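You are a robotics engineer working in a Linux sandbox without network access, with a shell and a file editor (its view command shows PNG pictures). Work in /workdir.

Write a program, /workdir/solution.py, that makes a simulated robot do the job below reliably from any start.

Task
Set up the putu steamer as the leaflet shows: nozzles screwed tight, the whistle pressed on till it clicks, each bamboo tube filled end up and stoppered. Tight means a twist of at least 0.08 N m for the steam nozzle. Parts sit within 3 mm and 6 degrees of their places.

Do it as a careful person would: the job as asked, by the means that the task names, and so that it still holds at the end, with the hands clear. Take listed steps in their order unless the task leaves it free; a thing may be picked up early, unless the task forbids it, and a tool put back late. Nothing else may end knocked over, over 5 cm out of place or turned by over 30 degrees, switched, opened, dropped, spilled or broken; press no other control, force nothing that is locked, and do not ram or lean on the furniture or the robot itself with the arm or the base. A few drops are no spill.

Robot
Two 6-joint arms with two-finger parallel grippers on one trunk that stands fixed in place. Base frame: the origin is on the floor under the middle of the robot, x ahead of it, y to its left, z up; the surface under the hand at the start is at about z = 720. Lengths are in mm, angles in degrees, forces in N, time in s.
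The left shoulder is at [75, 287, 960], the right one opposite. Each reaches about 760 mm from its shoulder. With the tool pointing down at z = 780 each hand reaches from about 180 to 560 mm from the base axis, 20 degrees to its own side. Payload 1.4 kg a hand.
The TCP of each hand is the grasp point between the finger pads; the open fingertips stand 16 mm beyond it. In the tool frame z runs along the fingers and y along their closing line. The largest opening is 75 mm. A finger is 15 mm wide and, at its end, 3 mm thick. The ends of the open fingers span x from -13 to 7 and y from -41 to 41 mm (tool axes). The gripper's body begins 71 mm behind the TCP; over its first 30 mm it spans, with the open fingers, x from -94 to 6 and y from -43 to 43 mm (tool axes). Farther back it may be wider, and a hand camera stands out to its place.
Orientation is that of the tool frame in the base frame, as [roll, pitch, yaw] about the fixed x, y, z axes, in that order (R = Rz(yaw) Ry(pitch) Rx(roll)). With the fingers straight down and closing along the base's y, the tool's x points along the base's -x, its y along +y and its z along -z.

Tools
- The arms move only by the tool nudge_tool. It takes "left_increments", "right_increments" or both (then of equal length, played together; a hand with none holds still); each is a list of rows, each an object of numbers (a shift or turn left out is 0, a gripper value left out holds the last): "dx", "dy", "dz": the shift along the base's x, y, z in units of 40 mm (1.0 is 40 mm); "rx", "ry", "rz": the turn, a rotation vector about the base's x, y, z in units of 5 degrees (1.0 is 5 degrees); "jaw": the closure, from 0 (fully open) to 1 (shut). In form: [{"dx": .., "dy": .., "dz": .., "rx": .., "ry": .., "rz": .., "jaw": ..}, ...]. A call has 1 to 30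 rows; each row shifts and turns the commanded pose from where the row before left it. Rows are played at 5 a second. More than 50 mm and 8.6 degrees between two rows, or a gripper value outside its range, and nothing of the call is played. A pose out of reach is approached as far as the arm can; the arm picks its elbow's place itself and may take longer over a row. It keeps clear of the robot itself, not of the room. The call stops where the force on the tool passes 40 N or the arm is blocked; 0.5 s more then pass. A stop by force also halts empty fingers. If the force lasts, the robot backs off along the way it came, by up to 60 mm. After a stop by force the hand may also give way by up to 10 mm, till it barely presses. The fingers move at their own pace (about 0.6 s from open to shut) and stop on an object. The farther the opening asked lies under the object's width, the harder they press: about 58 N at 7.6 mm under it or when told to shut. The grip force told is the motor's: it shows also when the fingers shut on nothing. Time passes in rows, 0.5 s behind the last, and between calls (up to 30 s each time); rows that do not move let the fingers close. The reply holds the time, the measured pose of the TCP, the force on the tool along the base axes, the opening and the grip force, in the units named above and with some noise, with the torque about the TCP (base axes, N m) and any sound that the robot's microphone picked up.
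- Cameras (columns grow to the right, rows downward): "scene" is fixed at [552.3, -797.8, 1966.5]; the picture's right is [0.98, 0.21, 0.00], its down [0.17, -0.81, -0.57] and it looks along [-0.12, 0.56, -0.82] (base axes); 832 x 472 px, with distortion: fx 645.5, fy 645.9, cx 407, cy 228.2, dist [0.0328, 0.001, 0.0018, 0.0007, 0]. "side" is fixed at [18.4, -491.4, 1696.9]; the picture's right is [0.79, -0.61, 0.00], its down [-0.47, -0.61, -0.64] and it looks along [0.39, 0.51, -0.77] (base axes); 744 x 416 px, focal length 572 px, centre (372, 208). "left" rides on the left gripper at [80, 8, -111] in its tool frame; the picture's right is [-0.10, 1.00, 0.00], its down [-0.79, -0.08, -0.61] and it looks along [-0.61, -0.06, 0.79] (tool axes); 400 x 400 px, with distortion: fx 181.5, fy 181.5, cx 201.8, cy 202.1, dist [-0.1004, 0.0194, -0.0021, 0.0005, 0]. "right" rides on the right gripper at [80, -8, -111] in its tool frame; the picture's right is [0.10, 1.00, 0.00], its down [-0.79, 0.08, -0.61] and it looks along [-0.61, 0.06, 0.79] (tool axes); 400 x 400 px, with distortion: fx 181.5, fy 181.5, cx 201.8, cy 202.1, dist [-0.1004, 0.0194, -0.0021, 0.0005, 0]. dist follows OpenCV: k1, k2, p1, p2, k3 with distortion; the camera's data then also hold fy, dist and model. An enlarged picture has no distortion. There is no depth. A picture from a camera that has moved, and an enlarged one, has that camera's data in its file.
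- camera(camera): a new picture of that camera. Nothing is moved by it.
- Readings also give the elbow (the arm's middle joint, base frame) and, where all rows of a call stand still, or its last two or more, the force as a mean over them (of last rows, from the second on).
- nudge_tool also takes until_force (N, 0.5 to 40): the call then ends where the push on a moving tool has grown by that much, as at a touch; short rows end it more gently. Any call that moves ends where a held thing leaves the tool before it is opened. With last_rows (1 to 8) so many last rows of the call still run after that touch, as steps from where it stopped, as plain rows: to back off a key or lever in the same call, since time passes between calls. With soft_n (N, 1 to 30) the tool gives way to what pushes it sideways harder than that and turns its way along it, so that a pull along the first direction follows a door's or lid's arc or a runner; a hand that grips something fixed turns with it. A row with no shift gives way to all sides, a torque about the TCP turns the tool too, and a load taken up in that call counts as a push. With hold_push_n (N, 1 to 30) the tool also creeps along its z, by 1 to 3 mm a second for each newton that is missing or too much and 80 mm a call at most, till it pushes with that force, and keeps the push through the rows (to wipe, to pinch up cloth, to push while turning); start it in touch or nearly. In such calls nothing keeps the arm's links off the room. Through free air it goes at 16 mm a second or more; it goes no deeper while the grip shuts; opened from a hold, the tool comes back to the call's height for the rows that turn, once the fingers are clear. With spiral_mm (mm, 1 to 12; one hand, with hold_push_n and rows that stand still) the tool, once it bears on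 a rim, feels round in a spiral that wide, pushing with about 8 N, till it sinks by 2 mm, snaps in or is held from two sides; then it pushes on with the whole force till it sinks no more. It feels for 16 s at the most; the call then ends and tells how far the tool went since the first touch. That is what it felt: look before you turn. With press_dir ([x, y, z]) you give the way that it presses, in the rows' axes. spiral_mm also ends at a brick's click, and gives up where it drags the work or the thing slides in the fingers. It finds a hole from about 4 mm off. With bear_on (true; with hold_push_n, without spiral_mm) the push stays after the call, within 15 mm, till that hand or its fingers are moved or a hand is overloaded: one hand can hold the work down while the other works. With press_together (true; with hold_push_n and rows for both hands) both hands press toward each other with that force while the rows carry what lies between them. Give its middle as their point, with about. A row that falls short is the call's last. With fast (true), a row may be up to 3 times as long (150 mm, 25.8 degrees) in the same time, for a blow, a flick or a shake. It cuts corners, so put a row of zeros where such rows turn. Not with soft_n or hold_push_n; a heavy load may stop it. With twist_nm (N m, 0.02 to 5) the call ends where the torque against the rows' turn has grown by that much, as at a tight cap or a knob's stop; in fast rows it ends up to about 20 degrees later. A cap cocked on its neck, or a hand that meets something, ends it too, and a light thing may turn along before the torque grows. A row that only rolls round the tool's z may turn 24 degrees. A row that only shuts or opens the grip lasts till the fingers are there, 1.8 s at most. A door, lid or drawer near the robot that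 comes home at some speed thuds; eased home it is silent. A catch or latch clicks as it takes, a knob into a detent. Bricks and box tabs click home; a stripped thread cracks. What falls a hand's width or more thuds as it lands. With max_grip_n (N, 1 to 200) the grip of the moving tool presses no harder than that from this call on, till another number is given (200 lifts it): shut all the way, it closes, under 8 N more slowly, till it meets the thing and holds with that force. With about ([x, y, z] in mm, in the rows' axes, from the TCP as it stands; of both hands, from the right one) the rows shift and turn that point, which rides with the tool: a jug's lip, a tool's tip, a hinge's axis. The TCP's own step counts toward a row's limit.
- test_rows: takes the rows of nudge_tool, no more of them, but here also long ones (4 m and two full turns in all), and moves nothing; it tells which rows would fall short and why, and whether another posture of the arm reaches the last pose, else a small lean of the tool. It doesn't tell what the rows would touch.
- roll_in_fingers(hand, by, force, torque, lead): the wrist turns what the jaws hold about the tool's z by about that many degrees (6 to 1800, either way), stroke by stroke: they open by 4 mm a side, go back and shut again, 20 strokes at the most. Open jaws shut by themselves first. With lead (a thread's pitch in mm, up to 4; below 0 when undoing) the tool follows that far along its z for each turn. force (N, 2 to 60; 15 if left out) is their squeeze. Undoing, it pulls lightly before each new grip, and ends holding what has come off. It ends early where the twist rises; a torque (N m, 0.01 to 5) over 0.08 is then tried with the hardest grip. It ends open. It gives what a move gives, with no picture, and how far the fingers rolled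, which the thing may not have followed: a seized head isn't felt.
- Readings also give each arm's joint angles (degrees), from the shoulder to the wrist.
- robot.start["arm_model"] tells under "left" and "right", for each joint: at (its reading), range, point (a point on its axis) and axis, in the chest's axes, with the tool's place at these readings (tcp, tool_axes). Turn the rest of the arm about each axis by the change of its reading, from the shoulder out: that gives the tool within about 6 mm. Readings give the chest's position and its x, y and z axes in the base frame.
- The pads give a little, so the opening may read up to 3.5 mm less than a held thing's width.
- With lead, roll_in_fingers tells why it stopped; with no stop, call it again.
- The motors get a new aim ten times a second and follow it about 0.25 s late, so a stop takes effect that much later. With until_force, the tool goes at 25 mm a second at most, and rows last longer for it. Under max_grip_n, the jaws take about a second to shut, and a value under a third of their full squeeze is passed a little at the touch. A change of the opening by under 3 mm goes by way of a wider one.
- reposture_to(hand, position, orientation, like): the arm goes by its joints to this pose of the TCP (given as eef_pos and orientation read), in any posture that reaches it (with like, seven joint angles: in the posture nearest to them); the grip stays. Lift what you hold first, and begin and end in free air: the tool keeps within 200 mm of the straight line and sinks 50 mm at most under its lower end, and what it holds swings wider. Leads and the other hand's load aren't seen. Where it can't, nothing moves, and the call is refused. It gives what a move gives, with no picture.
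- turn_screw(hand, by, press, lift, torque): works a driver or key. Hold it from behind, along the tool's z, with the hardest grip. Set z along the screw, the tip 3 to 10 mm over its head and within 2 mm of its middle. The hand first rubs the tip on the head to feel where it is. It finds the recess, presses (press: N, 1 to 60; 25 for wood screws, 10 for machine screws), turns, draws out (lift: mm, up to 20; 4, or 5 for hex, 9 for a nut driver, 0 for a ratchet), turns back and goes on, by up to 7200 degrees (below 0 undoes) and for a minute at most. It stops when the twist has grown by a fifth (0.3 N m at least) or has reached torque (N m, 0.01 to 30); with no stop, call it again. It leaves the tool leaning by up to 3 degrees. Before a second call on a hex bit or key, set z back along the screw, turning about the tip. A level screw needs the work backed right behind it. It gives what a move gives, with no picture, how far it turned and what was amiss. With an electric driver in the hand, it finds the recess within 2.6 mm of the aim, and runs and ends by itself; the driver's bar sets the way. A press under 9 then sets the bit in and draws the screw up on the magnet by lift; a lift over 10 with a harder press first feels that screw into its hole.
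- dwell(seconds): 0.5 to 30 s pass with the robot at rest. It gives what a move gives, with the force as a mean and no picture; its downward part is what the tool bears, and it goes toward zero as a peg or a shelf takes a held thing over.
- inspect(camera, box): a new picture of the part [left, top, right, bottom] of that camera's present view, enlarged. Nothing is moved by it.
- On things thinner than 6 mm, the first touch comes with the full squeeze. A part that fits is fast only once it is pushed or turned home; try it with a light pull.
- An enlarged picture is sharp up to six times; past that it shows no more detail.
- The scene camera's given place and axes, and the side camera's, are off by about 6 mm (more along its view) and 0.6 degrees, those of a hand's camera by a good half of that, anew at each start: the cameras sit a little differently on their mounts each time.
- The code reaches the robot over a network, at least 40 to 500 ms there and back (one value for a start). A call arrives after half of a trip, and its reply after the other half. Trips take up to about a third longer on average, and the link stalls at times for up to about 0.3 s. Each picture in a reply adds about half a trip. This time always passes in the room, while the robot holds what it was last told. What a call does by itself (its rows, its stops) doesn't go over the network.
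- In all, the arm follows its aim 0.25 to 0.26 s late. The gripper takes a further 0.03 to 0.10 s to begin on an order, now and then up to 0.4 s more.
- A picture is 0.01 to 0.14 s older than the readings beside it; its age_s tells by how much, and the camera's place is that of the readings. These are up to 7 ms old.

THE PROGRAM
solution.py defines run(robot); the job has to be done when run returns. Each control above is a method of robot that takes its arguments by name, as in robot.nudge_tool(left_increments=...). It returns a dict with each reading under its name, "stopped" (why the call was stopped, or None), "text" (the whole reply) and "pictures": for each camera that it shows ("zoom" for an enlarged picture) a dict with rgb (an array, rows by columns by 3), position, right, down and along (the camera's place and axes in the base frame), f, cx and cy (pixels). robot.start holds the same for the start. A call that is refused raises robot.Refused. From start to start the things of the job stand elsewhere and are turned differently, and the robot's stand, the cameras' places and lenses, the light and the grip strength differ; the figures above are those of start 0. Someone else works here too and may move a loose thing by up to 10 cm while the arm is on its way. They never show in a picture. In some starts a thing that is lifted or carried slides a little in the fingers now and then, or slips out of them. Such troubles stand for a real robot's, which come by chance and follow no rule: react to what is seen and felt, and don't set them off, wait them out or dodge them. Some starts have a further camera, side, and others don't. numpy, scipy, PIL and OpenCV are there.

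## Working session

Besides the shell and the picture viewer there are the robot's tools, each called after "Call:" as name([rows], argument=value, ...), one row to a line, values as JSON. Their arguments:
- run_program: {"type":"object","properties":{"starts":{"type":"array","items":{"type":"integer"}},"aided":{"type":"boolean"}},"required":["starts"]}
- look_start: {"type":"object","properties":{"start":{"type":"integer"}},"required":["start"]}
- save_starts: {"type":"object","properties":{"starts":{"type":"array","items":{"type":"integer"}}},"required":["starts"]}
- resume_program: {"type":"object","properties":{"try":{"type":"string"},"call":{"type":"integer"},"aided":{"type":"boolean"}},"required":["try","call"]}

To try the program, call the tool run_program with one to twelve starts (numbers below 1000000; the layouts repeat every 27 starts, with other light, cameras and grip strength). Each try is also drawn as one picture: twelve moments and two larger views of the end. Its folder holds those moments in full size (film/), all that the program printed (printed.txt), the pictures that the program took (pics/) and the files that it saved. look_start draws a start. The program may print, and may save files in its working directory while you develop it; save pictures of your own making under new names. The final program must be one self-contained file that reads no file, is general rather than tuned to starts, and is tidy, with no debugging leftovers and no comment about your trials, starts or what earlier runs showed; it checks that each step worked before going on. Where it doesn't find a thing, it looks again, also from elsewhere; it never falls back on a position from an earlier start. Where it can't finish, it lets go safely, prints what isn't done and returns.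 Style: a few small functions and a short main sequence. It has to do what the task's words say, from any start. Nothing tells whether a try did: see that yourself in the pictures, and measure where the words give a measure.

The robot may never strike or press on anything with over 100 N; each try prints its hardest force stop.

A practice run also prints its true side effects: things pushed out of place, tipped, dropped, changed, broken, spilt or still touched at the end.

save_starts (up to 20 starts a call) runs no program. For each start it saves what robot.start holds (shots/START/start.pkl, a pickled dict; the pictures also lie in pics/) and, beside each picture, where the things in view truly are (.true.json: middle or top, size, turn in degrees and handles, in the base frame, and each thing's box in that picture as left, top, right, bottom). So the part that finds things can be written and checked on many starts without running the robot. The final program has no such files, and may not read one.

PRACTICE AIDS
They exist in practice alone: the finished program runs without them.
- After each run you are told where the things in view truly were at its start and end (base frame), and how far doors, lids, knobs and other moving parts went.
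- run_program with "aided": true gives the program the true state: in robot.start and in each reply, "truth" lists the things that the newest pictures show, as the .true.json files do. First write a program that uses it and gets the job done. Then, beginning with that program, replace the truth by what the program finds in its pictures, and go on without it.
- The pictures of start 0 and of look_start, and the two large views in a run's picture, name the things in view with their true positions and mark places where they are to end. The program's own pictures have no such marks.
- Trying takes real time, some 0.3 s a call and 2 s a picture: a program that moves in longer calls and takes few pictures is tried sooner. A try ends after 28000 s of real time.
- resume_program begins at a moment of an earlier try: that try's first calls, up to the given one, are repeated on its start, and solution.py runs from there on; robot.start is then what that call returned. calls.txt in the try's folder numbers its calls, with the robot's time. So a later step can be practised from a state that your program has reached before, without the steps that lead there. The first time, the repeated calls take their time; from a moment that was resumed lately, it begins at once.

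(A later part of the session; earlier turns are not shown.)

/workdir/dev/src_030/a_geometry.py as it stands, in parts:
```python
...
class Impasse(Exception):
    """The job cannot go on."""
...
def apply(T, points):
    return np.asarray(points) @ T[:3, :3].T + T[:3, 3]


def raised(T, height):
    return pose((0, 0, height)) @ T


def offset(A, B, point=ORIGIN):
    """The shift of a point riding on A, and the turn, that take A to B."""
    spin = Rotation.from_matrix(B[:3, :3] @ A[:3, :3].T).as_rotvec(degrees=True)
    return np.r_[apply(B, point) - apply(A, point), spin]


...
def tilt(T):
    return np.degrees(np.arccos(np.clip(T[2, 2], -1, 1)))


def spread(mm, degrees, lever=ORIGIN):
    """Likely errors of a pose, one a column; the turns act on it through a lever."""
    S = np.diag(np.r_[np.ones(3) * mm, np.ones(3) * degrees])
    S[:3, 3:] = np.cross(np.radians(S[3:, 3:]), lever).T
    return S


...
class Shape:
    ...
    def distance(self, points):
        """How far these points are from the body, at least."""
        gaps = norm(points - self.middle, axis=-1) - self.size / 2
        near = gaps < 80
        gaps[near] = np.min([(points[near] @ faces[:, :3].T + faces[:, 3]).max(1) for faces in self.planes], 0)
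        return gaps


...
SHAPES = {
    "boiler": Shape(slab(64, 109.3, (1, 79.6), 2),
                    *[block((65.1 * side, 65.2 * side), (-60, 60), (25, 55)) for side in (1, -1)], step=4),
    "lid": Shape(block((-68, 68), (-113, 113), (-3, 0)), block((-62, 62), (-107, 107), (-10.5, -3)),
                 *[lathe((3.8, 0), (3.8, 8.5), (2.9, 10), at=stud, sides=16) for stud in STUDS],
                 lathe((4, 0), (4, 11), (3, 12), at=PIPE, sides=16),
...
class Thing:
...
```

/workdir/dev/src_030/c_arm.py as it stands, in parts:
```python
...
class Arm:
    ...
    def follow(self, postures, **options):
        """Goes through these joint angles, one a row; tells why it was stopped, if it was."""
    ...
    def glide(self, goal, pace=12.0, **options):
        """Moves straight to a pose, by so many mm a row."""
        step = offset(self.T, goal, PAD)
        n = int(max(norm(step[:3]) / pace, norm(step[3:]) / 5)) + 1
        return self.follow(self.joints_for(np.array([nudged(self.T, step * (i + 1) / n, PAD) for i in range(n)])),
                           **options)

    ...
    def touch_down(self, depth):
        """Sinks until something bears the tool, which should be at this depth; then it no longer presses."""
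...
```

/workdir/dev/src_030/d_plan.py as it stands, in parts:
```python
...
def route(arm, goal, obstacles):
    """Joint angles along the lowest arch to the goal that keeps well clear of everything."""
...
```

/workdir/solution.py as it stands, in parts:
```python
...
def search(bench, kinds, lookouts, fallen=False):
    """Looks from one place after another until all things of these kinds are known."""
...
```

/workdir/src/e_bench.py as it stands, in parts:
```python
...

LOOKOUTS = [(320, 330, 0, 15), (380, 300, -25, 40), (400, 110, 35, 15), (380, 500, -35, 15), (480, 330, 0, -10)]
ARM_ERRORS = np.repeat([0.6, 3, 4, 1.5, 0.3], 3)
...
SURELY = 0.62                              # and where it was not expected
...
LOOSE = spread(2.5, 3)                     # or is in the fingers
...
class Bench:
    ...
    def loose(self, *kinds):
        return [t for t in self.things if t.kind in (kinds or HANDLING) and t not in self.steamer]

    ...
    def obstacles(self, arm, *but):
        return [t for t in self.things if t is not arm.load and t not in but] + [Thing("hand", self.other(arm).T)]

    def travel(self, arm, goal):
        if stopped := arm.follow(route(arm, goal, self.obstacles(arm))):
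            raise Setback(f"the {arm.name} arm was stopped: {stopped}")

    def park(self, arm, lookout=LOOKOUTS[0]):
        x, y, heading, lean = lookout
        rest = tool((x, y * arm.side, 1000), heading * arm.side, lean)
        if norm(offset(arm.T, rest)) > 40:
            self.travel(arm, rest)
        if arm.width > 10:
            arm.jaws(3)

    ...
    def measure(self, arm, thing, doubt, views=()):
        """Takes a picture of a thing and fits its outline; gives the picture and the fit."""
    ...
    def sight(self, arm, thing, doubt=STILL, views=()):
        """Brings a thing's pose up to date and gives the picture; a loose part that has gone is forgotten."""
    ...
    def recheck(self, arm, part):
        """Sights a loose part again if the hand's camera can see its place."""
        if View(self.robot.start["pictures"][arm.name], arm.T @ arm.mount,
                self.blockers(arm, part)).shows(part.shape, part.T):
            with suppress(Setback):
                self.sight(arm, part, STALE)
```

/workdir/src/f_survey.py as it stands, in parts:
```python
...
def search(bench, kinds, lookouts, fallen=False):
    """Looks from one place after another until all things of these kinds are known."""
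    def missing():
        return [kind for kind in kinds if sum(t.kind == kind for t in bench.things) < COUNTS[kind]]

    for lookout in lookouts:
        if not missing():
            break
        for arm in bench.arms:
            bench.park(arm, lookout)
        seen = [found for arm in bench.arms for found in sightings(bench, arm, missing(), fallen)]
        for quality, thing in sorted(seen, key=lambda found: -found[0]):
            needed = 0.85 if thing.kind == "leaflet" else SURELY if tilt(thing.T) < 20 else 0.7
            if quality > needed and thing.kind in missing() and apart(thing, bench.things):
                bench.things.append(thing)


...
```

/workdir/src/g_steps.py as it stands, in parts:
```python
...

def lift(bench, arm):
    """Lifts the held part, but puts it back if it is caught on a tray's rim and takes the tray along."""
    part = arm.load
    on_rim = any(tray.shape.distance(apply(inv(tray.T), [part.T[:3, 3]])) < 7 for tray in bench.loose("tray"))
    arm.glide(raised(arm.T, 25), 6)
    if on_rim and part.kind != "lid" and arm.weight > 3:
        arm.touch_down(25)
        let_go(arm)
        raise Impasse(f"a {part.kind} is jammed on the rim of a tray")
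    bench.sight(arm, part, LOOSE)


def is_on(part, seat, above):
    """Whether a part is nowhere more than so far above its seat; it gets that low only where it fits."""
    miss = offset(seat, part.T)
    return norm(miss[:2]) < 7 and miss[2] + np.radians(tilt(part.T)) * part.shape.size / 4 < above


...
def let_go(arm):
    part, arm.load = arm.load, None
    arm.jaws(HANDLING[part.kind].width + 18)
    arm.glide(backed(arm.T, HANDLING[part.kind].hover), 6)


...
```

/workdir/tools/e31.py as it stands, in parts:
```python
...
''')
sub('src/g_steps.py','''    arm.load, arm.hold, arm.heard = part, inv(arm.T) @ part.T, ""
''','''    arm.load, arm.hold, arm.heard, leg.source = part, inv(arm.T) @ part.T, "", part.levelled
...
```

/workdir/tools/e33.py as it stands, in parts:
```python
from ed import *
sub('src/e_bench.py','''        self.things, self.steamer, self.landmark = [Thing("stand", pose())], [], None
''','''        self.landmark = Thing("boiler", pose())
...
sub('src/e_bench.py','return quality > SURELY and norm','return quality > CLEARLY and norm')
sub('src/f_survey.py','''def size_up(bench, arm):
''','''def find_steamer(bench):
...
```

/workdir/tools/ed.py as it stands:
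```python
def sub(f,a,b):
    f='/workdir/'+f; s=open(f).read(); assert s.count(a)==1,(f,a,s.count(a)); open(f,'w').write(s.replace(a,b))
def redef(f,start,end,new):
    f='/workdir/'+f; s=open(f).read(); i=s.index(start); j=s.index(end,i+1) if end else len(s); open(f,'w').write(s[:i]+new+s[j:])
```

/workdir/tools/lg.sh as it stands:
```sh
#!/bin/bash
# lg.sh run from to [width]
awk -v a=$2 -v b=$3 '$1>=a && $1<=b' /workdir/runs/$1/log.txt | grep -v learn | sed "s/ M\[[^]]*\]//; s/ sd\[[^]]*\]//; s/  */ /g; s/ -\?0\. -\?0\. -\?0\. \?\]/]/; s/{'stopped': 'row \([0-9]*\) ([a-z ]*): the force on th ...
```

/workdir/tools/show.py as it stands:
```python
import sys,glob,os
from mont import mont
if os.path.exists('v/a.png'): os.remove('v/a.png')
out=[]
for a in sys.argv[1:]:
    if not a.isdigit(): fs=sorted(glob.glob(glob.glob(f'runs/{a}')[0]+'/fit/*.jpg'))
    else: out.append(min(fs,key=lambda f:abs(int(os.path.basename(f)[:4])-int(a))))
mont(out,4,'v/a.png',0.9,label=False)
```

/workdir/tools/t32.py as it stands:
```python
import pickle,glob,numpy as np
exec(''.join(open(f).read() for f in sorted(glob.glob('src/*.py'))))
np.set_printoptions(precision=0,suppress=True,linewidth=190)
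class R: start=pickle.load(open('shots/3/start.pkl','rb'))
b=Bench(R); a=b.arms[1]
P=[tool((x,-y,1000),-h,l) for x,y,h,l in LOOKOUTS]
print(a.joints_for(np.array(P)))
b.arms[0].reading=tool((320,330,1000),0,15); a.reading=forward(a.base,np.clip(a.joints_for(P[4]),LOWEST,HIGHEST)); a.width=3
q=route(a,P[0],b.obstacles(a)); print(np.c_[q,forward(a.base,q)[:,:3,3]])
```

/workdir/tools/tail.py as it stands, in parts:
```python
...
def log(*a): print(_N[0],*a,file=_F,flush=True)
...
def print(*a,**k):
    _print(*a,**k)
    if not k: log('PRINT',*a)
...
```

Call:
resume_program(try="036_start5403", call=479)

```text
start 5403: the program ran to its end; ended at 702 s after 1 calls; force stops 0; side effects: none; picture: runs/037_start5403/film.png
truly, at the start (base frame, mm): putu boiler middle [564.0, 101.0, 760.0], turned -94.0 degrees; boiler lid middle [494.0, 470.0, 750.0], turned -102.0 degrees; bamboo tube middle [574.0, -99.0, 756.0], turned -95.0 degrees; wooden stopper middle [493.0, -68.0, 740.0], turned 47.0 degrees; bamboo tube middle [567.0, -177.0, 756.0], turned -95.0 degrees; wooden stopper middle [502.0, -174.0, 740.0], turned 132.0 degrees; bamboo tube middle [516.0, -330.0, 756.0], turned -68.0 degrees; wooden stopper middle [447.0, -448.0, 736.0], turned 151.0 degrees; steam nozzle middle [428.0, 150.0, 733.0], turned -147.0 degrees; steam nozzle middle [726.0, 345.0, 733.0], turned -87.0 degrees; steam nozzle middle [437.0, 90.0, 733.0], turned 169.0 degrees; steam whistle middle [572.0, -338.0, 742.0], turned 41.0 degrees; red putu tray middle [485.0, 426.0, 726.0], turned -102.0 degrees; red bamboo tray middle [530.0, -206.0, 726.0], turned -95.0 degrees
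truly, at the end (base frame, mm): putu boiler middle [564.0, 101.0, 760.0], turned -94.0 degrees; boiler lid middle [564.0, 102.0, 818.0], turned -94.0 degrees; bamboo tube middle [574.0, -99.0, 756.0], turned -95.0 degrees; wooden stopper middle [493.0, -68.0, 740.0], turned 47.0 degrees; bamboo tube middle [567.0, -177.0, 756.0], turned -95.0 degrees; wooden stopper middle [502.0, -174.0, 740.0], turned 132.0 degrees; bamboo tube middle [516.0, -330.0, 756.0], turned -68.0 degrees; wooden stopper middle [447.0, -448.0, 736.0], turned 151.0 degrees; steam nozzle middle [456.0, 214.0, 731.0], turned -99.0 degrees; steam nozzle middle [726.0, 345.0, 733.0], turned -87.0 degrees; steam nozzle middle [437.0, 90.0, 733.0], turned 169.0 degrees; steam whistle middle [572.0, -338.0, 742.0], turned 41.0 degrees; red putu tray middle [485.0, 426.0, 726.0], turned -102.0 degrees; red bamboo tray middle [530.0, -206.0, 726.0], turned -95.0 degrees
clock: 698.9
left_eef_pos: [320.6, 329.9, 1001.7]
left_orientation: [-178.3, 16.0, -176.7]
left_contact_force: [0.6, -0.3, 0.7]
left_mean force: [1.15, -0.14, 0.65]
left_wrist_torque: [0.01, 0.0, 0.01]
left_width: 3.4
left_gripper_force: 0.2
left_joint angles: [-7.6, -7.0, 0.0, 105.6, 65.6, 87.2, -4
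{'right_eef_pos': [321.4, -329.7, 993.8], 'right_orientation': [-179.1, 12.7, -175.5], 'right_contact_force': [-1.4, 0.5, 0.7], 'right_mean force': [-1.21, 0.48, -0.74], 'right_wrist_torque': [-0.01, 0.03, 0.0], 'right_width': 2.0, 'right_gripper_force': 0.0, 'right_joint angles': [-5.7, -4.2, 0.0, 104.7, 66.9, 88.7, -9.9], 'right_elbow': [60.1, -299.9, 1223.2], "right joints allow a turn about the tool's z of": [130.0, -110.0]}
{'right_eef_pos': [322.6, -329.9, 995.2], 'right_orientation': [-179.0, 13.1, -175.5], 'right_contact_force': [-1.8, 1.0, -1.2], 'right_mean force': [-1.59, 0.36, -1.07], 'right_wrist_torque': [0.03, 0.02, 0.0], 'right_width': 2.0, 'right_gripper_force': 0.0, 'right_joint angles': [-5.7, -4.2, 0.0, 104.4, 66.8, 88.7, -9.9], 'right_elbow': [60.1, -299.9, 1223.2]}
```

```bash
cd /workdir; cat > tools/e34.py <<'E'
from ed import *
sub('src/e_bench.py','(480, 330, 0, -10)]','(490, 330, 0, 15)]')
sub('src/e_bench.py','''        if stopped := arm.follow(route(arm, goal, self.obstacles(arm))):
''','''        stopped = arm.follow(route(arm, goal, self.obstacles(arm)))
        if stopped and ("force" in stopped or norm(offset(arm.T, goal)) > 20):
''')
sub('src/f_survey.py','''            bench.park(arm, lookout)
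''','''            with suppress(Setback):
                bench.park(arm, lookout)
''')
redef('src/g_steps.py','def lift(','def is_on(','''def drags_tray(bench, arm, height):
    """Whether a tray's rim has come up with the held part, which was lifted so high."""
    def gap(T):
        return SHAPES["tray"].distance(apply(inv(T), [arm.load.T[:3, 3]]))

    fits = [bench.measure(arm, Thing("tray", raised(tray.T, height / 2)), spread(8, 4))
            for tray in bench.loose("tray") if gap(raised(tray.T, height)) < 15]
    return any(quality > SURELY and gap(T) < 5 for _, T, quality, _ in fits)


def lift(bench, arm):
    """Lifts the held part, but puts it back if it is caught on a tray's rim."""
    part = arm.load
    arm.glide(raised(arm.T, 25), 6)
    if part.kind != "lid" and drags_tray(bench, arm, 25):
        arm.touch_down(25)
        let_go(arm)
        raise Impasse(f"a {part.kind} is jammed on the rim of a tray")
    bench.sight(arm, part, LOOSE)


''')
E
PYTHONPATH=tools python tools/e34.py; python tools/t32.py | head -5; cat >> tools/tail.py <<'E'
_dt=drags_tray
def drags_tray(bench,arm,height):
    gap=lambda T: float(SHAPES['tray'].distance(apply(inv(T),[arm.load.T[:3,3]]))[0])
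    for tray in bench.loose('tray'):
        if gap(raised(tray.T,height))<30:
            _,T,q,_=bench.measure(arm,Thing('tray',raised(tray.T,height/2)),spread(8,4))
            log(f'RIM {arm.load.kind} coarse {gap(raised(tray.T,height)):.1f} fine {gap(T):.1f} q {q:.2f} tilt {tilt(T):.1f} z {T[2,3]:.0f} weight {arm.weight} trays {len(bench.loose("tray"))}')
    return _dt(bench,arm,height)
E
OMP_NUM_THREADS=1 tools/build.sh 2>&1 | tail -1 | cut -c1-200
```

```text
[[ -7.  -6. 105.  66.   2.   6.]
 [ -7. -13. 117.  41.  20.  26.]
 [ 29.  25.  68.  80. -13. -63.]
 [-32.  22.  72.  80.  14.  66.]
 [ -4.  34.  55.  76.   1.   4.]]
['454 PRINT Trying again: the nozzle does not sit in its place.', '467 PRINT Stopping: a nozzle could not be put on.', '467 PRINT Not put on: nozzle, nozzle, nozzle, whistle, tube, tube, tube, stopper
```

Call:
run_program(starts=[5409,144,117])

```text
start 5409: the program ran to its end; ended at 444 s after 245 calls; force stops 0; side effects: none; picture: runs/038_start5409/film.png
truly, at the start (base frame, mm): putu boiler middle [515.0, 148.0, 760.0], turned -90.0 degrees; boiler lid middle [508.0, 547.0, 750.0], turned -91.0 degrees; bamboo tube middle [527.0, -56.0, 756.0], turned -90.0 degrees; wooden stopper middle [457.0, -30.0, 740.0], turned -125.0 degrees; bamboo tube middle [527.0, -134.0, 756.0], turned -90.0 degrees; wooden stopper middle [461.0, -134.0, 740.0], turned 114.0 degrees; bamboo tube middle [518.0, -237.0, 756.0], turned -93.0 degrees; wooden stopper middle [433.0, -261.0, 740.0], turned -3.0 degrees; steam nozzle middle [285.0, 310.0, 733.0], turned -163.0 degrees; steam nozzle middle [419.0, 352.0, 738.0], turned -121.0 degrees; steam nozzle middle [408.0, 184.0, 733.0], turned 97.0 degrees; steam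 whistle middle [714.0, -155.0, 738.0], turned -44.0 degrees; red putu tray middle [507.0, 502.0, 726.0], turned -91.0 degrees; red bamboo tray middle [493.0, -166.0, 726.0], turned -90.0 degrees
truly, at the end (base frame, mm): putu boiler middle [533.0, 212.0, 760.0], turned -90.0 degrees; boiler lid middle [534.0, 213.0, 818.0], turned -89.0 degrees; bamboo tube middle [527.0, -56.0, 756.0], turned -90.0 degrees; wooden stopper middle [457.0, -30.0, 740.0], turned -125.0 degrees; bamboo tube middle [527.0, -134.0, 756.0], turned -90.0 degrees; wooden stopper middle [461.0, -134.0, 740.0], turned 114.0 degrees; bamboo tube middle [518.0, -237.0, 756.0], turned -93.0 degrees; wooden stopper middle [433.0, -261.0, 740.0], turned -3.0 degrees; steam nozzle middle [285.0, 310.0, 733.0], turned -163.0 degrees; steam nozzle middle [419.0, 353.0, 738.0], turned -120.0 degrees; steam nozzle middle [408.0, 184.0, 733.0], turned 97.0 degrees; steam whistle middle [714.0, -155.0, 738.0], turned -44.0 degrees; red bamboo tray middle [493.0, -166.0, 726.0], turned -90.0 degrees; red putu tray middle [506.0, 503.0, 726.0], turned -90.0 degrees
Stopping: a nozzle is jammed on the rim of a tray.
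Not put on: nozzle, nozzle, nozzle, whistle, tube, tube, tube, stopper, stopper, stopper

start 144: the program ran to its end; ended at 794 s after 525 calls; force stops 0; side effects: none; picture: runs/038_start144/film.png
truly, at the start (base frame, mm): putu boiler middle [515.0, 148.0, 760.0], turned -90.0 degrees; boiler lid middle [508.0, 547.0, 750.0], turned -91.0 degrees; bamboo tube middle [527.0, -56.0, 756.0], turned -90.0 degrees; wooden stopper middle [457.0, -30.0, 740.0], turned -125.0 degrees; bamboo tube middle [527.0, -134.0, 756.0], turned -90.0 degrees; wooden stopper middle [461.0, -134.0, 740.0], turned 114.0 degrees; bamboo tube middle [518.0, -237.0, 756.0], turned -93.0 degrees; wooden stopper middle [433.0, -261.0, 740.0], turned -3.0 degrees; steam nozzle middle [285.0, 310.0, 733.0], turned -163.0 degrees; steam nozzle middle [419.0, 352.0, 738.0], turned -121.0 degrees; steam nozzle middle [408.0, 184.0, 733.0], turned 97.0 degrees; steam whistle middle [714.0, -155.0, 738.0], turned -44.0 degrees; red bamboo tray middle [493.0, -166.0, 726.0], turned -90.0 degrees; red putu tray middle [507.0, 502.0, 726.0], turned -91.0 degrees; steamer leaflet middle [752.0, 141.0, 853.0], turned -98.0 degrees
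truly, at the end (base frame, mm): putu boiler middle [515.0, 148.0, 760.0], turned -90.0 degrees; boiler lid middle [515.0, 149.0, 818.0], turned -89.0 degrees; bamboo tube middle [527.0, -56.0, 756.0], turned -90.0 degrees; wooden stopper middle [457.0, -30.0, 740.0], turned -125.0 degrees; bamboo tube middle [527.0, -134.0, 756.0], turned -90.0 degrees; wooden stopper middle [461.0, -134.0, 740.0], turned 114.0 degrees; bamboo tube middle [518.0, -237.0, 756.0], turned -93.0 degrees; wooden stopper middle [433.0, -261.0, 740.0], turned -3.0 degrees; steam nozzle middle [487.0, 149.0, 816.0], turned -101.0 degrees; steam nozzle middle [417.0, 352.0, 738.0], turned -121.0 degrees; steam nozzle middle [487.0, 219.0, 816.0], turned 98.0 degrees; steam whistle middle [714.0, -155.0, 738.0], turned -44.0 degrees; red bamboo tray middle [493.0, -166.0, 726.0], turned -90.0 degrees; red putu tray middle [507.0, 501.0, 726.0], turned -91.0 degrees
Stopping: a nozzle is jammed on the rim of a tray.
Not put on: nozzle, whistle, tube, tube, tube, stopper, stopper, stopper

start 117: the program ran to its end; ended at 3502 s after 2063 calls; force stops 0; side effects: none; picture: runs/038_start117/film.png
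truly, at the start (base frame, mm): putu boiler middle [515.0, 148.0, 760.0], turned -90.0 degrees; boiler lid middle [508.0, 547.0, 750.0], turned -91.0 degrees; bamboo tube middle [527.0, -56.0, 756.0], turned -90.0 degrees; wooden stopper middle [457.0, -30.0, 740.0], turned -125.0 degrees; bamboo tube middle [527.0, -134.0, 756.0], turned -90.0 degrees; wooden stopper middle [461.0, -134.0, 740.0], turned 114.0 degrees; bamboo tube middle [518.0, -237.0, 756.0], turned -93.0 degrees; wooden stopper middle [433.0, -261.0, 740.0], turned -3.0 degrees; steam nozzle middle [285.0, 310.0, 733.0], turned -163.0 degrees; steam nozzle middle [419.0, 352.0, 738.0], turned -121.0 degrees; steam nozzle middle [408.0, 184.0, 733.0], turned 97.0 degrees; steam whistle middle [714.0, -155.0, 738.0], turned -44.0 degrees; red bamboo tray middle [493.0, -166.0, 726.0], turned -90.0 degrees
truly, at the end (base frame, mm): putu boiler middle [515.0, 148.0, 760.0], turned -90.0 degrees; boiler lid middle [515.0, 148.0, 818.0], turned -90.0 degrees; bamboo tube middle [527.0, -56.0, 756.0], turned -90.0 degrees; wooden stopper middle [457.0, -30.0, 740.0], turned -125.0 degrees; bamboo tube middle [527.0, -134.0, 756.0], turned -90.0 degrees; wooden stopper middle [461.0, -134.0, 740.0], turned 114.0 degrees; bamboo tube middle [518.0, -237.0, 756.0], turned -93.0 degrees; wooden stopper middle [433.0, -261.0, 740.0], turned -3.0 degrees; steam nozzle middle [487.0, 148.0, 816.0], turned -102.0 degrees; steam nozzle middle [426.0, 118.0, 815.0], turned -14.0 degrees; steam nozzle middle [487.0, 218.0, 816.0], turned 55.0 degrees; steam whistle middle [714.0, -155.0, 738.0], turned -44.0 degrees; red putu tray middle [266.0, 158.0, 759.0], turned 17.0 degrees; red bamboo tray middle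 [493.0, -166.0, 726.0], turned -90.0 degrees
Trying again: the nozzle slipped out of the fingers.
Trying again: the nozzle does not come tight.
Trying again: the fingers did not close on the nozzle.
Trying again: the nozzle slipped out of the fingers.
Trying again: the nozzle slipped out of the fingers.
Stopping: no loose nozzle is to be seen.
Not put on: nozzle, whistle, tube, tube, tube, stopper, stopper, stopper
```

```bash
cd /workdir; grep -E "RIM|SEEN . tr|SEEN .$" runs/038*/log.txt | awk -F: '$2+0<110 || /RIM/' | cut -c1-150 | head -30
```

```text
runs/038_start117/log.txt:27 SEEN r
runs/038_start117/log.txt:55 SEEN l tr0.92(-1)
runs/038_start117/log.txt:63 SEEN r tr0.82(-1)
runs/038_start117/log.txt:215 RIM nozzle coarse -0.8 fine 5.4 q 0.89 tilt 2.1 z 725 weight 3.5 trays 2
runs/038_start144/log.txt:27 SEEN r
runs/038_start144/log.txt:55 SEEN l tr0.91(-1)
runs/038_start144/log.txt:63 SEEN r tr0.82(-1)
runs/038_start144/log.txt:517 RIM nozzle coarse 5.2 fine 1.0 q 0.93 tilt 2.1 z 729 weight 3.5 trays 2
runs/038_start5409/log.txt:74 SEEN l tr0.87(-1) tr0.47(-1)
runs/038_start5409/log.txt:82 SEEN r tr0.81(-1)
runs/038_start5409/log.txt:237 RIM nozzle coarse 3.1 fine 4.1 q 0.87 tilt 2.4 z 731 weight 2.6 trays 2
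```

```bash
cd /workdir; tools/lg.sh 038_start117 209 217 150; sed -n '/^def drags_tray/,/^def is_on/p' src/g_steps.py; grep -c "dev hooks" solution.py; python tools/show.py '038*117' 215 '038*144' 517 '038*5409' 237
```

```text
209 see nozzle q0.83 at[418.4 353.8 725.5] tilt0.6 d[ 0. -0. 0. 0.3 0.5 -0. ]
210 mv l n8 [-0. -0.7 -6.1] until=15 -> [416.2 357.1 745.9] F[-0.2 0.3 1.1] w44.0 
211 see nozzle q0.84 at[418.2 353.3 725.4] tilt0.6 d[-0.2 -0.5 -0.1 0.3 0.5 -0. ]
212 mv l n3 [0 0 0 0 0 0] max_g=28 -> [416.3 356.6 745.8] F[-0.6 0.1 1.8] w24.4 
213 mv l n3 [0 0 0 0 0 0] max_g=28 -> [416.3 356.6 745.8] F[-0.6 -0. 2. ] w24.4 
214 mv l n7 [-0. -0. 24.9] -> [414.4 356. 767.4] F[ 0.7 0.2 -3.8] w24.4 
215 see tray q0.89 at[510.1 499.9 725.5] tilt2.1 d[ 4. -3.7 -7. -2. 0.5 0.8]
215 RIM nozzle coarse -0.8 fine 5.4 q 0.89 tilt 2.1 z 725 weight 3.5 trays 2
216 see tray q0.87 at[509.9 499.8 725.4] tilt2.0 d[ 3.8 -3.8 -7.1 -2. 0.5 0.9]
217 see nozzle q0.77 at[416.7 352.9 747. ] tilt2.7 d[ 0.4 0.9 -0. -3. -0.6 -0.3]
def drags_tray(bench, arm, height):
    """Whether a tray's rim has come up with the held part, which was lifted so high."""
    def gap(T):
        return SHAPES["tray"].distance(apply(inv(T), [arm.load.T[:3, 3]]))

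    fits = [bench.measure(arm, Thing("tray", raised(tray.T, height / 2)), spread(8, 4))
            for tray in bench.loose("tray") if gap(raised(tray.T, height)) < 15]
    return any(quality > SURELY and gap(T) < 5 for _, T, quality, _ in fits)


def lift(bench, arm):
    """Lifts the held part, but puts it back if it is caught on a tray's rim."""
    part = arm.load
    arm.glide(raised(arm.T, 25), 6)
    if part.kind != "lid" and drags_tray(bench, arm, 25):
        arm.touch_down(25)
        let_go(arm)
        raise Impasse(f"a {part.kind} is jammed on the rim of a tray")
    bench.sight(arm, part, LOOSE)


def is_on(part, seat, above):
1
```

View /workdir/v/a.png

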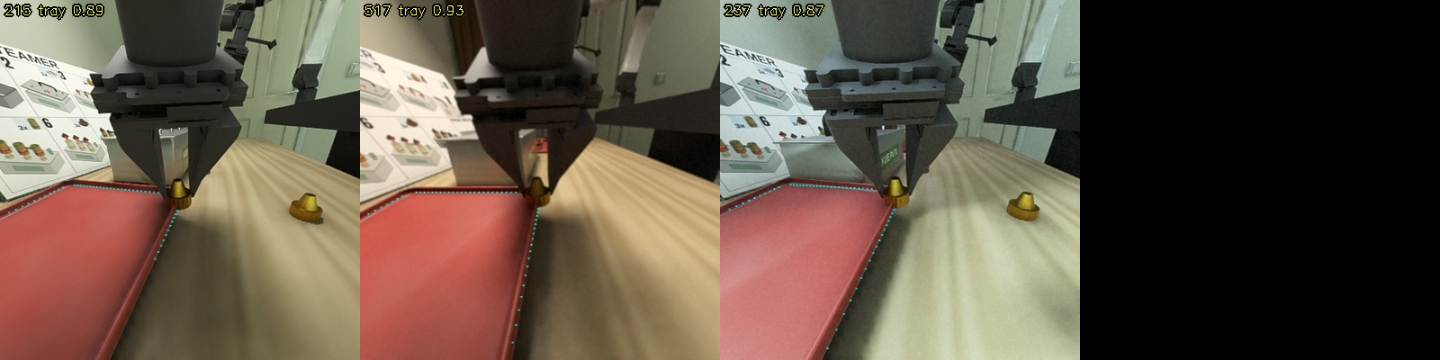

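```bash
cd /workdir; cp dev/final_036.py solution.py; cat > tools/t33.py <<'E'
import glob,re,pickle,collections,numpy as np,os
W=collections.defaultdict(list)
for d in sorted(glob.glob('runs/03[01248]*')+glob.glob('runs/029*')):
    if not os.path.exists(d+'/moves.pkl'): continue
    mv={m[0]:m for m in pickle.load(open(d+'/moves.pkl','rb'))[1]}; kind=None; prev=''
    for l in open(d+'/log.txt'):
        if 'PLAN' in l: kind=l.split()[2]; src=l
        if re.search(r'mv . n7 \[ ?-?0\.\d? +-?0\.\d? +2[45]\.',l) and 'max_g' in prev:
            n,h,k,r=mv[int(l.split()[0])]; jam=int(d.split('start')[1])%27==9 and kind=='nozzle' and re.search(r'\[4[12]\d\.\d? +3[45]',src)
            if int(d.split('start')[1])==117 and n>220: continue
            W['JAM' if jam else kind].append((-r[h+'_contact_force'][2],-r.get(h+'_mean force',r[h+'_contact_force'])[2]))
        prev=l
for k,v in W.items():
    v=np.array(v); print(k,len(v),'now',np.percentile(v[:,0],[0,5,50,95,99,100]).round(1),'mean',np.percentile(v[:,1],[0,5,50,95,99,100]).round(1))
E
python tools/t33.py
```

```text
lid 56 now [3.4 3.6 4.6 5.2 5.5 5.7] mean [3.3 3.9 4.5 5.1 5.2 5.3]
nozzle 141 now [-0.8  0.8  1.8  2.5  2.7  2.7] mean [1.  1.5 2.  2.4 2.5 2.7]
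whistle 45 now [0.5 0.7 1.5 2.4 2.5 2.5] mean [0.8 1.2 1.6 1.9 2.  2. ]
tube 136 now [0.2 0.6 1.6 2.4 3.  3. ] mean [1.1 1.5 1.8 2.1 2.4 2.6]
stopper 135 now [0.1 0.6 1.4 2.3 2.6 2.8] mean [0.9 1.2 1.6 2.  2.2 2.2]
JAM 4 now [2.6 2.7 3.5 3.7 3.7 3.7] mean [3.3 3.3 3.7 3.7 3.7 3.8]
```

```bash
cd /workdir && ls && ls tools src && cat src/g_steps.py
```

```text
dev
pics
runs
shots
solution.py
src
start0
tools
v
src:
a_geometry.py
b_vision.py
c_arm.py
d_plan.py
e_bench.py
f_survey.py
g_steps.py
h_main.py

tools:
__pycache__
build.sh
dbg.py
e20.py
e21.py
e22.py
e23.py
e31.py
e32.py
e33.py
e34.py
ed.py
final.sh
kin0.py
layouts.py
lg.sh
lib.py
m1.py
mont.py
ov.py
pics.py
rep.sh
show.py
slides.py
smoke.py
t1.py
t10.py
t11.py
t12.py
t13.py
t14.py
t15.py
t16.py
t17.py
t18.py
t19.py
t2.py
t20.py
t21.py
t22.py
t23.py
t24.py
t25.py
t26.py
t27.py
t3.py
t30.py
t31.py
t32.py
t33.py
t4.py
t5.py
t6.py
t7.py
t8.py
t9.py
tail.py
x1.py
x2.py
x3.py
x4.py
x5.py
x6.py
x7.py
x8.py
x_block.py
x_moved.py
x_twist.py
# ---------------------------------------------------------------- steps

PITCH = 1.3


def steer(arm, goal, tolerance):
    """Moves until a fresh measurement of the goal agrees with where the tool is."""
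    for _ in range(7):
        T, point = goal(), arm.hold[:3, 3] if arm.load else PAD
        miss = offset(arm.T, T, point)
        miss[3:] *= norm(miss[3:]) > 1.5 * tolerance
        if norm(miss * (1, 1, 0.5, 1, 1, 1)) < tolerance:
            return
        arm.settle(nudged(arm.T, miss, point))
        tolerance *= 1.1


def grasp(bench, leg):
    arm, part, handling = leg.arm, leg.part, HANDLING[leg.part.kind]

    def goal():
        bench.sight(arm, part)
        return backed(part.levelled @ leg.grip, distance)

    part.T = leg.source
    bench.park(bench.other(arm))
    arm.jaws(handling.width + 18)
    bench.travel(arm, backed(part.T @ leg.grip, handling.hover + 15))
    bench.sight(arm, part, STALE)
    for neighbour in bench.loose():
        if 0 < norm(neighbour.middle - part.middle) < 120:
            bench.recheck(arm, neighbour)
    for distance, tolerance in ((handling.hover, 3), (6, 2), (0, 0.8)):
        if comfort(arm, (part.T @ leg.grip)[None], part.kind, bench.obstacles(arm, part)) < -0.3:
            raise Setback(f"there is no room to take the {part.kind} this way")
        steer(arm, goal, tolerance)
    if norm(offset(arm.T, part.T @ leg.grip, PAD)[:3]) > 5:
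        raise Setback(f"the fingers do not get round the {part.kind}")
    arm.jaws(0, handling.force)
    if abs(arm.width - handling.width + 1) > 4:
        raise Setback(f"the fingers did not close on the {part.kind}")
    arm.load, arm.hold, arm.heard, leg.source = part, inv(arm.T) @ part.T, "", part.levelled


def drags_tray(bench, arm, height):
    """Whether a tray's rim has come up with the held part, which was lifted so high."""
    def gap(T):
        return SHAPES["tray"].distance(apply(inv(T), [arm.load.T[:3, 3]]))

    fits = [bench.measure(arm, Thing("tray", raised(tray.T, height / 2)), spread(8, 4))
            for tray in bench.loose("tray") if gap(raised(tray.T, height)) < 15]
    return any(quality > SURELY and gap(T) < 5 for _, T, quality, _ in fits)


def lift(bench, arm):
    """Lifts the held part, but puts it back if it is caught on a tray's rim."""
    part = arm.load
    arm.glide(raised(arm.T, 25), 6)
    if part.kind != "lid" and drags_tray(bench, arm, 25):
        arm.touch_down(25)
        let_go(arm)
        raise Impasse(f"a {part.kind} is jammed on the rim of a tray")
    bench.sight(arm, part, LOOSE)


def is_on(part, seat, above):
    """Whether a part is nowhere more than so far above its seat; it gets that low only where it fits."""
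    miss = offset(seat, part.T)
    return norm(miss[:2]) < 7 and miss[2] + np.radians(tilt(part.T)) * part.shape.size / 4 < above


def filled_end_up(view, tube):
    """Whether a standing tube shows its filling, or else has its ring toward the bottom."""
    upended = nudged(tube.T, np.r_[ORIGIN, 180, 0, 0], tube.shape.middle)
    right, wrong = (locate(tube.shape, [view], T, LOOSE)[1] for T in (tube.T, upended))
    return view.tinted(tube) or right > wrong


def put_on(bench, arm, host, seat):
    """Slides the held part onto its host, where its pose is to be seat."""
    part, handling = arm.load, HANDLING[arm.load.kind]
    above = handling.entry + 3.5

    def goal(height=0):
        view = bench.sight(arm, part, LOOSE)
        if part.kind != "lid":
            bench.sight(arm, host, views=[view])
        return raised(Thing(part.kind, host.T @ seat).levelled, height) @ inv(arm.hold)

    bench.travel(arm, raised(host.T @ seat, 45) @ inv(arm.hold))
    if part.kind != "lid":
        bench.sight(arm, host, STALE)
    elif bench.is_elsewhere(bench.other(arm), host):
        raise Setback("the boiler is not where it was")
    arm.glide(goal(35), 5, until_force=15)
    aims = [farther * flat(np.cross(arm.T[:3, 1], (0, 0, 1))) + aside * flat(arm.T[:3, 1])
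            for farther, aside in handling.aims]
    for i in range(len(aims)):
        steer(arm, lambda: pose(aims[i]) @ goal(above), 0.6)
        arm.touch_down(above - handling.slips_to)
        height = -offset(arm.T, goal(), arm.hold[:3, 3])[2]
        if part.kind == "lid" and tilt(part.T) > 1.4:
            aims.insert(i + 1, aims[i] + 1.8 * flat(part.T[:3, 2]))    # toward the side that has dropped in
        elif height < (handling.slips_to + handling.entry) / 2:
            return
        arm.glide(raised(arm.T, above - height), 3)
    raise Setback(f"the {part.kind} does not slide on")


def set_down(bench, arm, target):
    bench.travel(arm, raised(target, 45) @ inv(arm.hold))
    arm.settle(raised(target, 12) @ inv(arm.hold))
    arm.touch_down(14)
    let_go(arm)


def let_go(arm):
    part, arm.load = arm.load, None
    arm.jaws(HANDLING[part.kind].width + 18)
    arm.glide(backed(arm.T, HANDLING[part.kind].hover), 6)


def swing(arm, axis, angle, drop=0.0, **options):
    """Takes the tool round an upright axis, counter-clockwise as seen from above."""
    step, point = np.array([0, 0, -drop, 0, 0, angle]), apply(inv(arm.T), axis)
    shares = np.linspace(0, 1, int(abs(angle) / 6) + 2)[1:]
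    return arm.follow(arm.joints_for(np.array([nudged(arm.T, step * share, point) for share in shares])), **options)


def free_arc(bench, arm, nozzle, grip):
    """The first and last heading between which the hand can go round a nozzle from where it is."""
    headings = bearing(arm.T[:3, 1]) - 90 + np.arange(-150, 151, 5)
    poses = np.array([pose(nozzle.T[:3, 3], turn("z", heading)) for heading in headings]) @ grip
    free = comfort(arm, poses, "nozzle", bench.obstacles(arm, nozzle)) > 0.3
    free &= abs(arm.joints_for(poses)[:, 5]) < 65
    arcs = label(free | (abs(headings - headings[30]) < 11))[0]
    return headings[free & (arcs == arcs[30])][[-1, 0]]


def screw_tight(bench, arm, grip):
    """Turns the held nozzle down its stud, stroke by stroke, until it resists from the start of one."""
    nozzle, arm.load = arm.load, None
    first, last = free_arc(bench, arm, nozzle, grip)

    def heading():
        return (bearing(arm.T[:3, 1]) - 90 - last + 90) % 360 - 90 + last

    def goal():
        bench.sight(arm, nozzle)
        return pose(nozzle.levelled[:3, 3], turn("z", first)) @ grip

    resisted = False
    for _ in range(int(2000 / (first - last)) + 3):
        start = heading()
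        stopped = swing(arm, nozzle.middle, last - start, (start - last) / 360 * PITCH, twist_nm=0.16)
        if stopped and start - heading() < 25 and resisted:
            arm.load, arm.hold = nozzle, inv(arm.T) @ nozzle.T
            return
        resisted = stopped
        arm.jaws(42)
        swing(arm, nozzle.middle, first - heading())
        steer(arm, goal, 1.5)
        arm.jaws(0, HANDLING["nozzle"].force)
    raise Setback("the nozzle does not come tight")


def press_home(arm):
    """Presses the held whistle down, harder each time, until it is heard to snap on."""
    for force in (10, 20, 30):
        if "snap" in arm.heard or "click" in arm.heard:
            return
        arm.press(force)


def check_seat(bench, arm, part, host, seat):
    """Makes sure that a part sits in its place, looking from where the hand is and, in doubt, from elsewhere."""
    bench.calibration.loosen(3, 3, 0.1, 1)
    for inward in (25, 50) if part.kind == "lid" else (None, 25, 50):
        try:
            if inward:
                bench.examine(arm, host, inward, 30)
            else:
                bench.sight(arm, host, STALE)
        except Setback:
            continue
        view = bench.sight(arm, part, LOOSE)
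        if part.kind == "tube" and not filled_end_up(view, part):
            bench.things.remove(part)
            raise Setback("the tube's filled end is not up")
        if is_on(part, host.T @ seat, 2.8):
            return
    raise Setback(f"the {part.kind} does not sit in its place")
```

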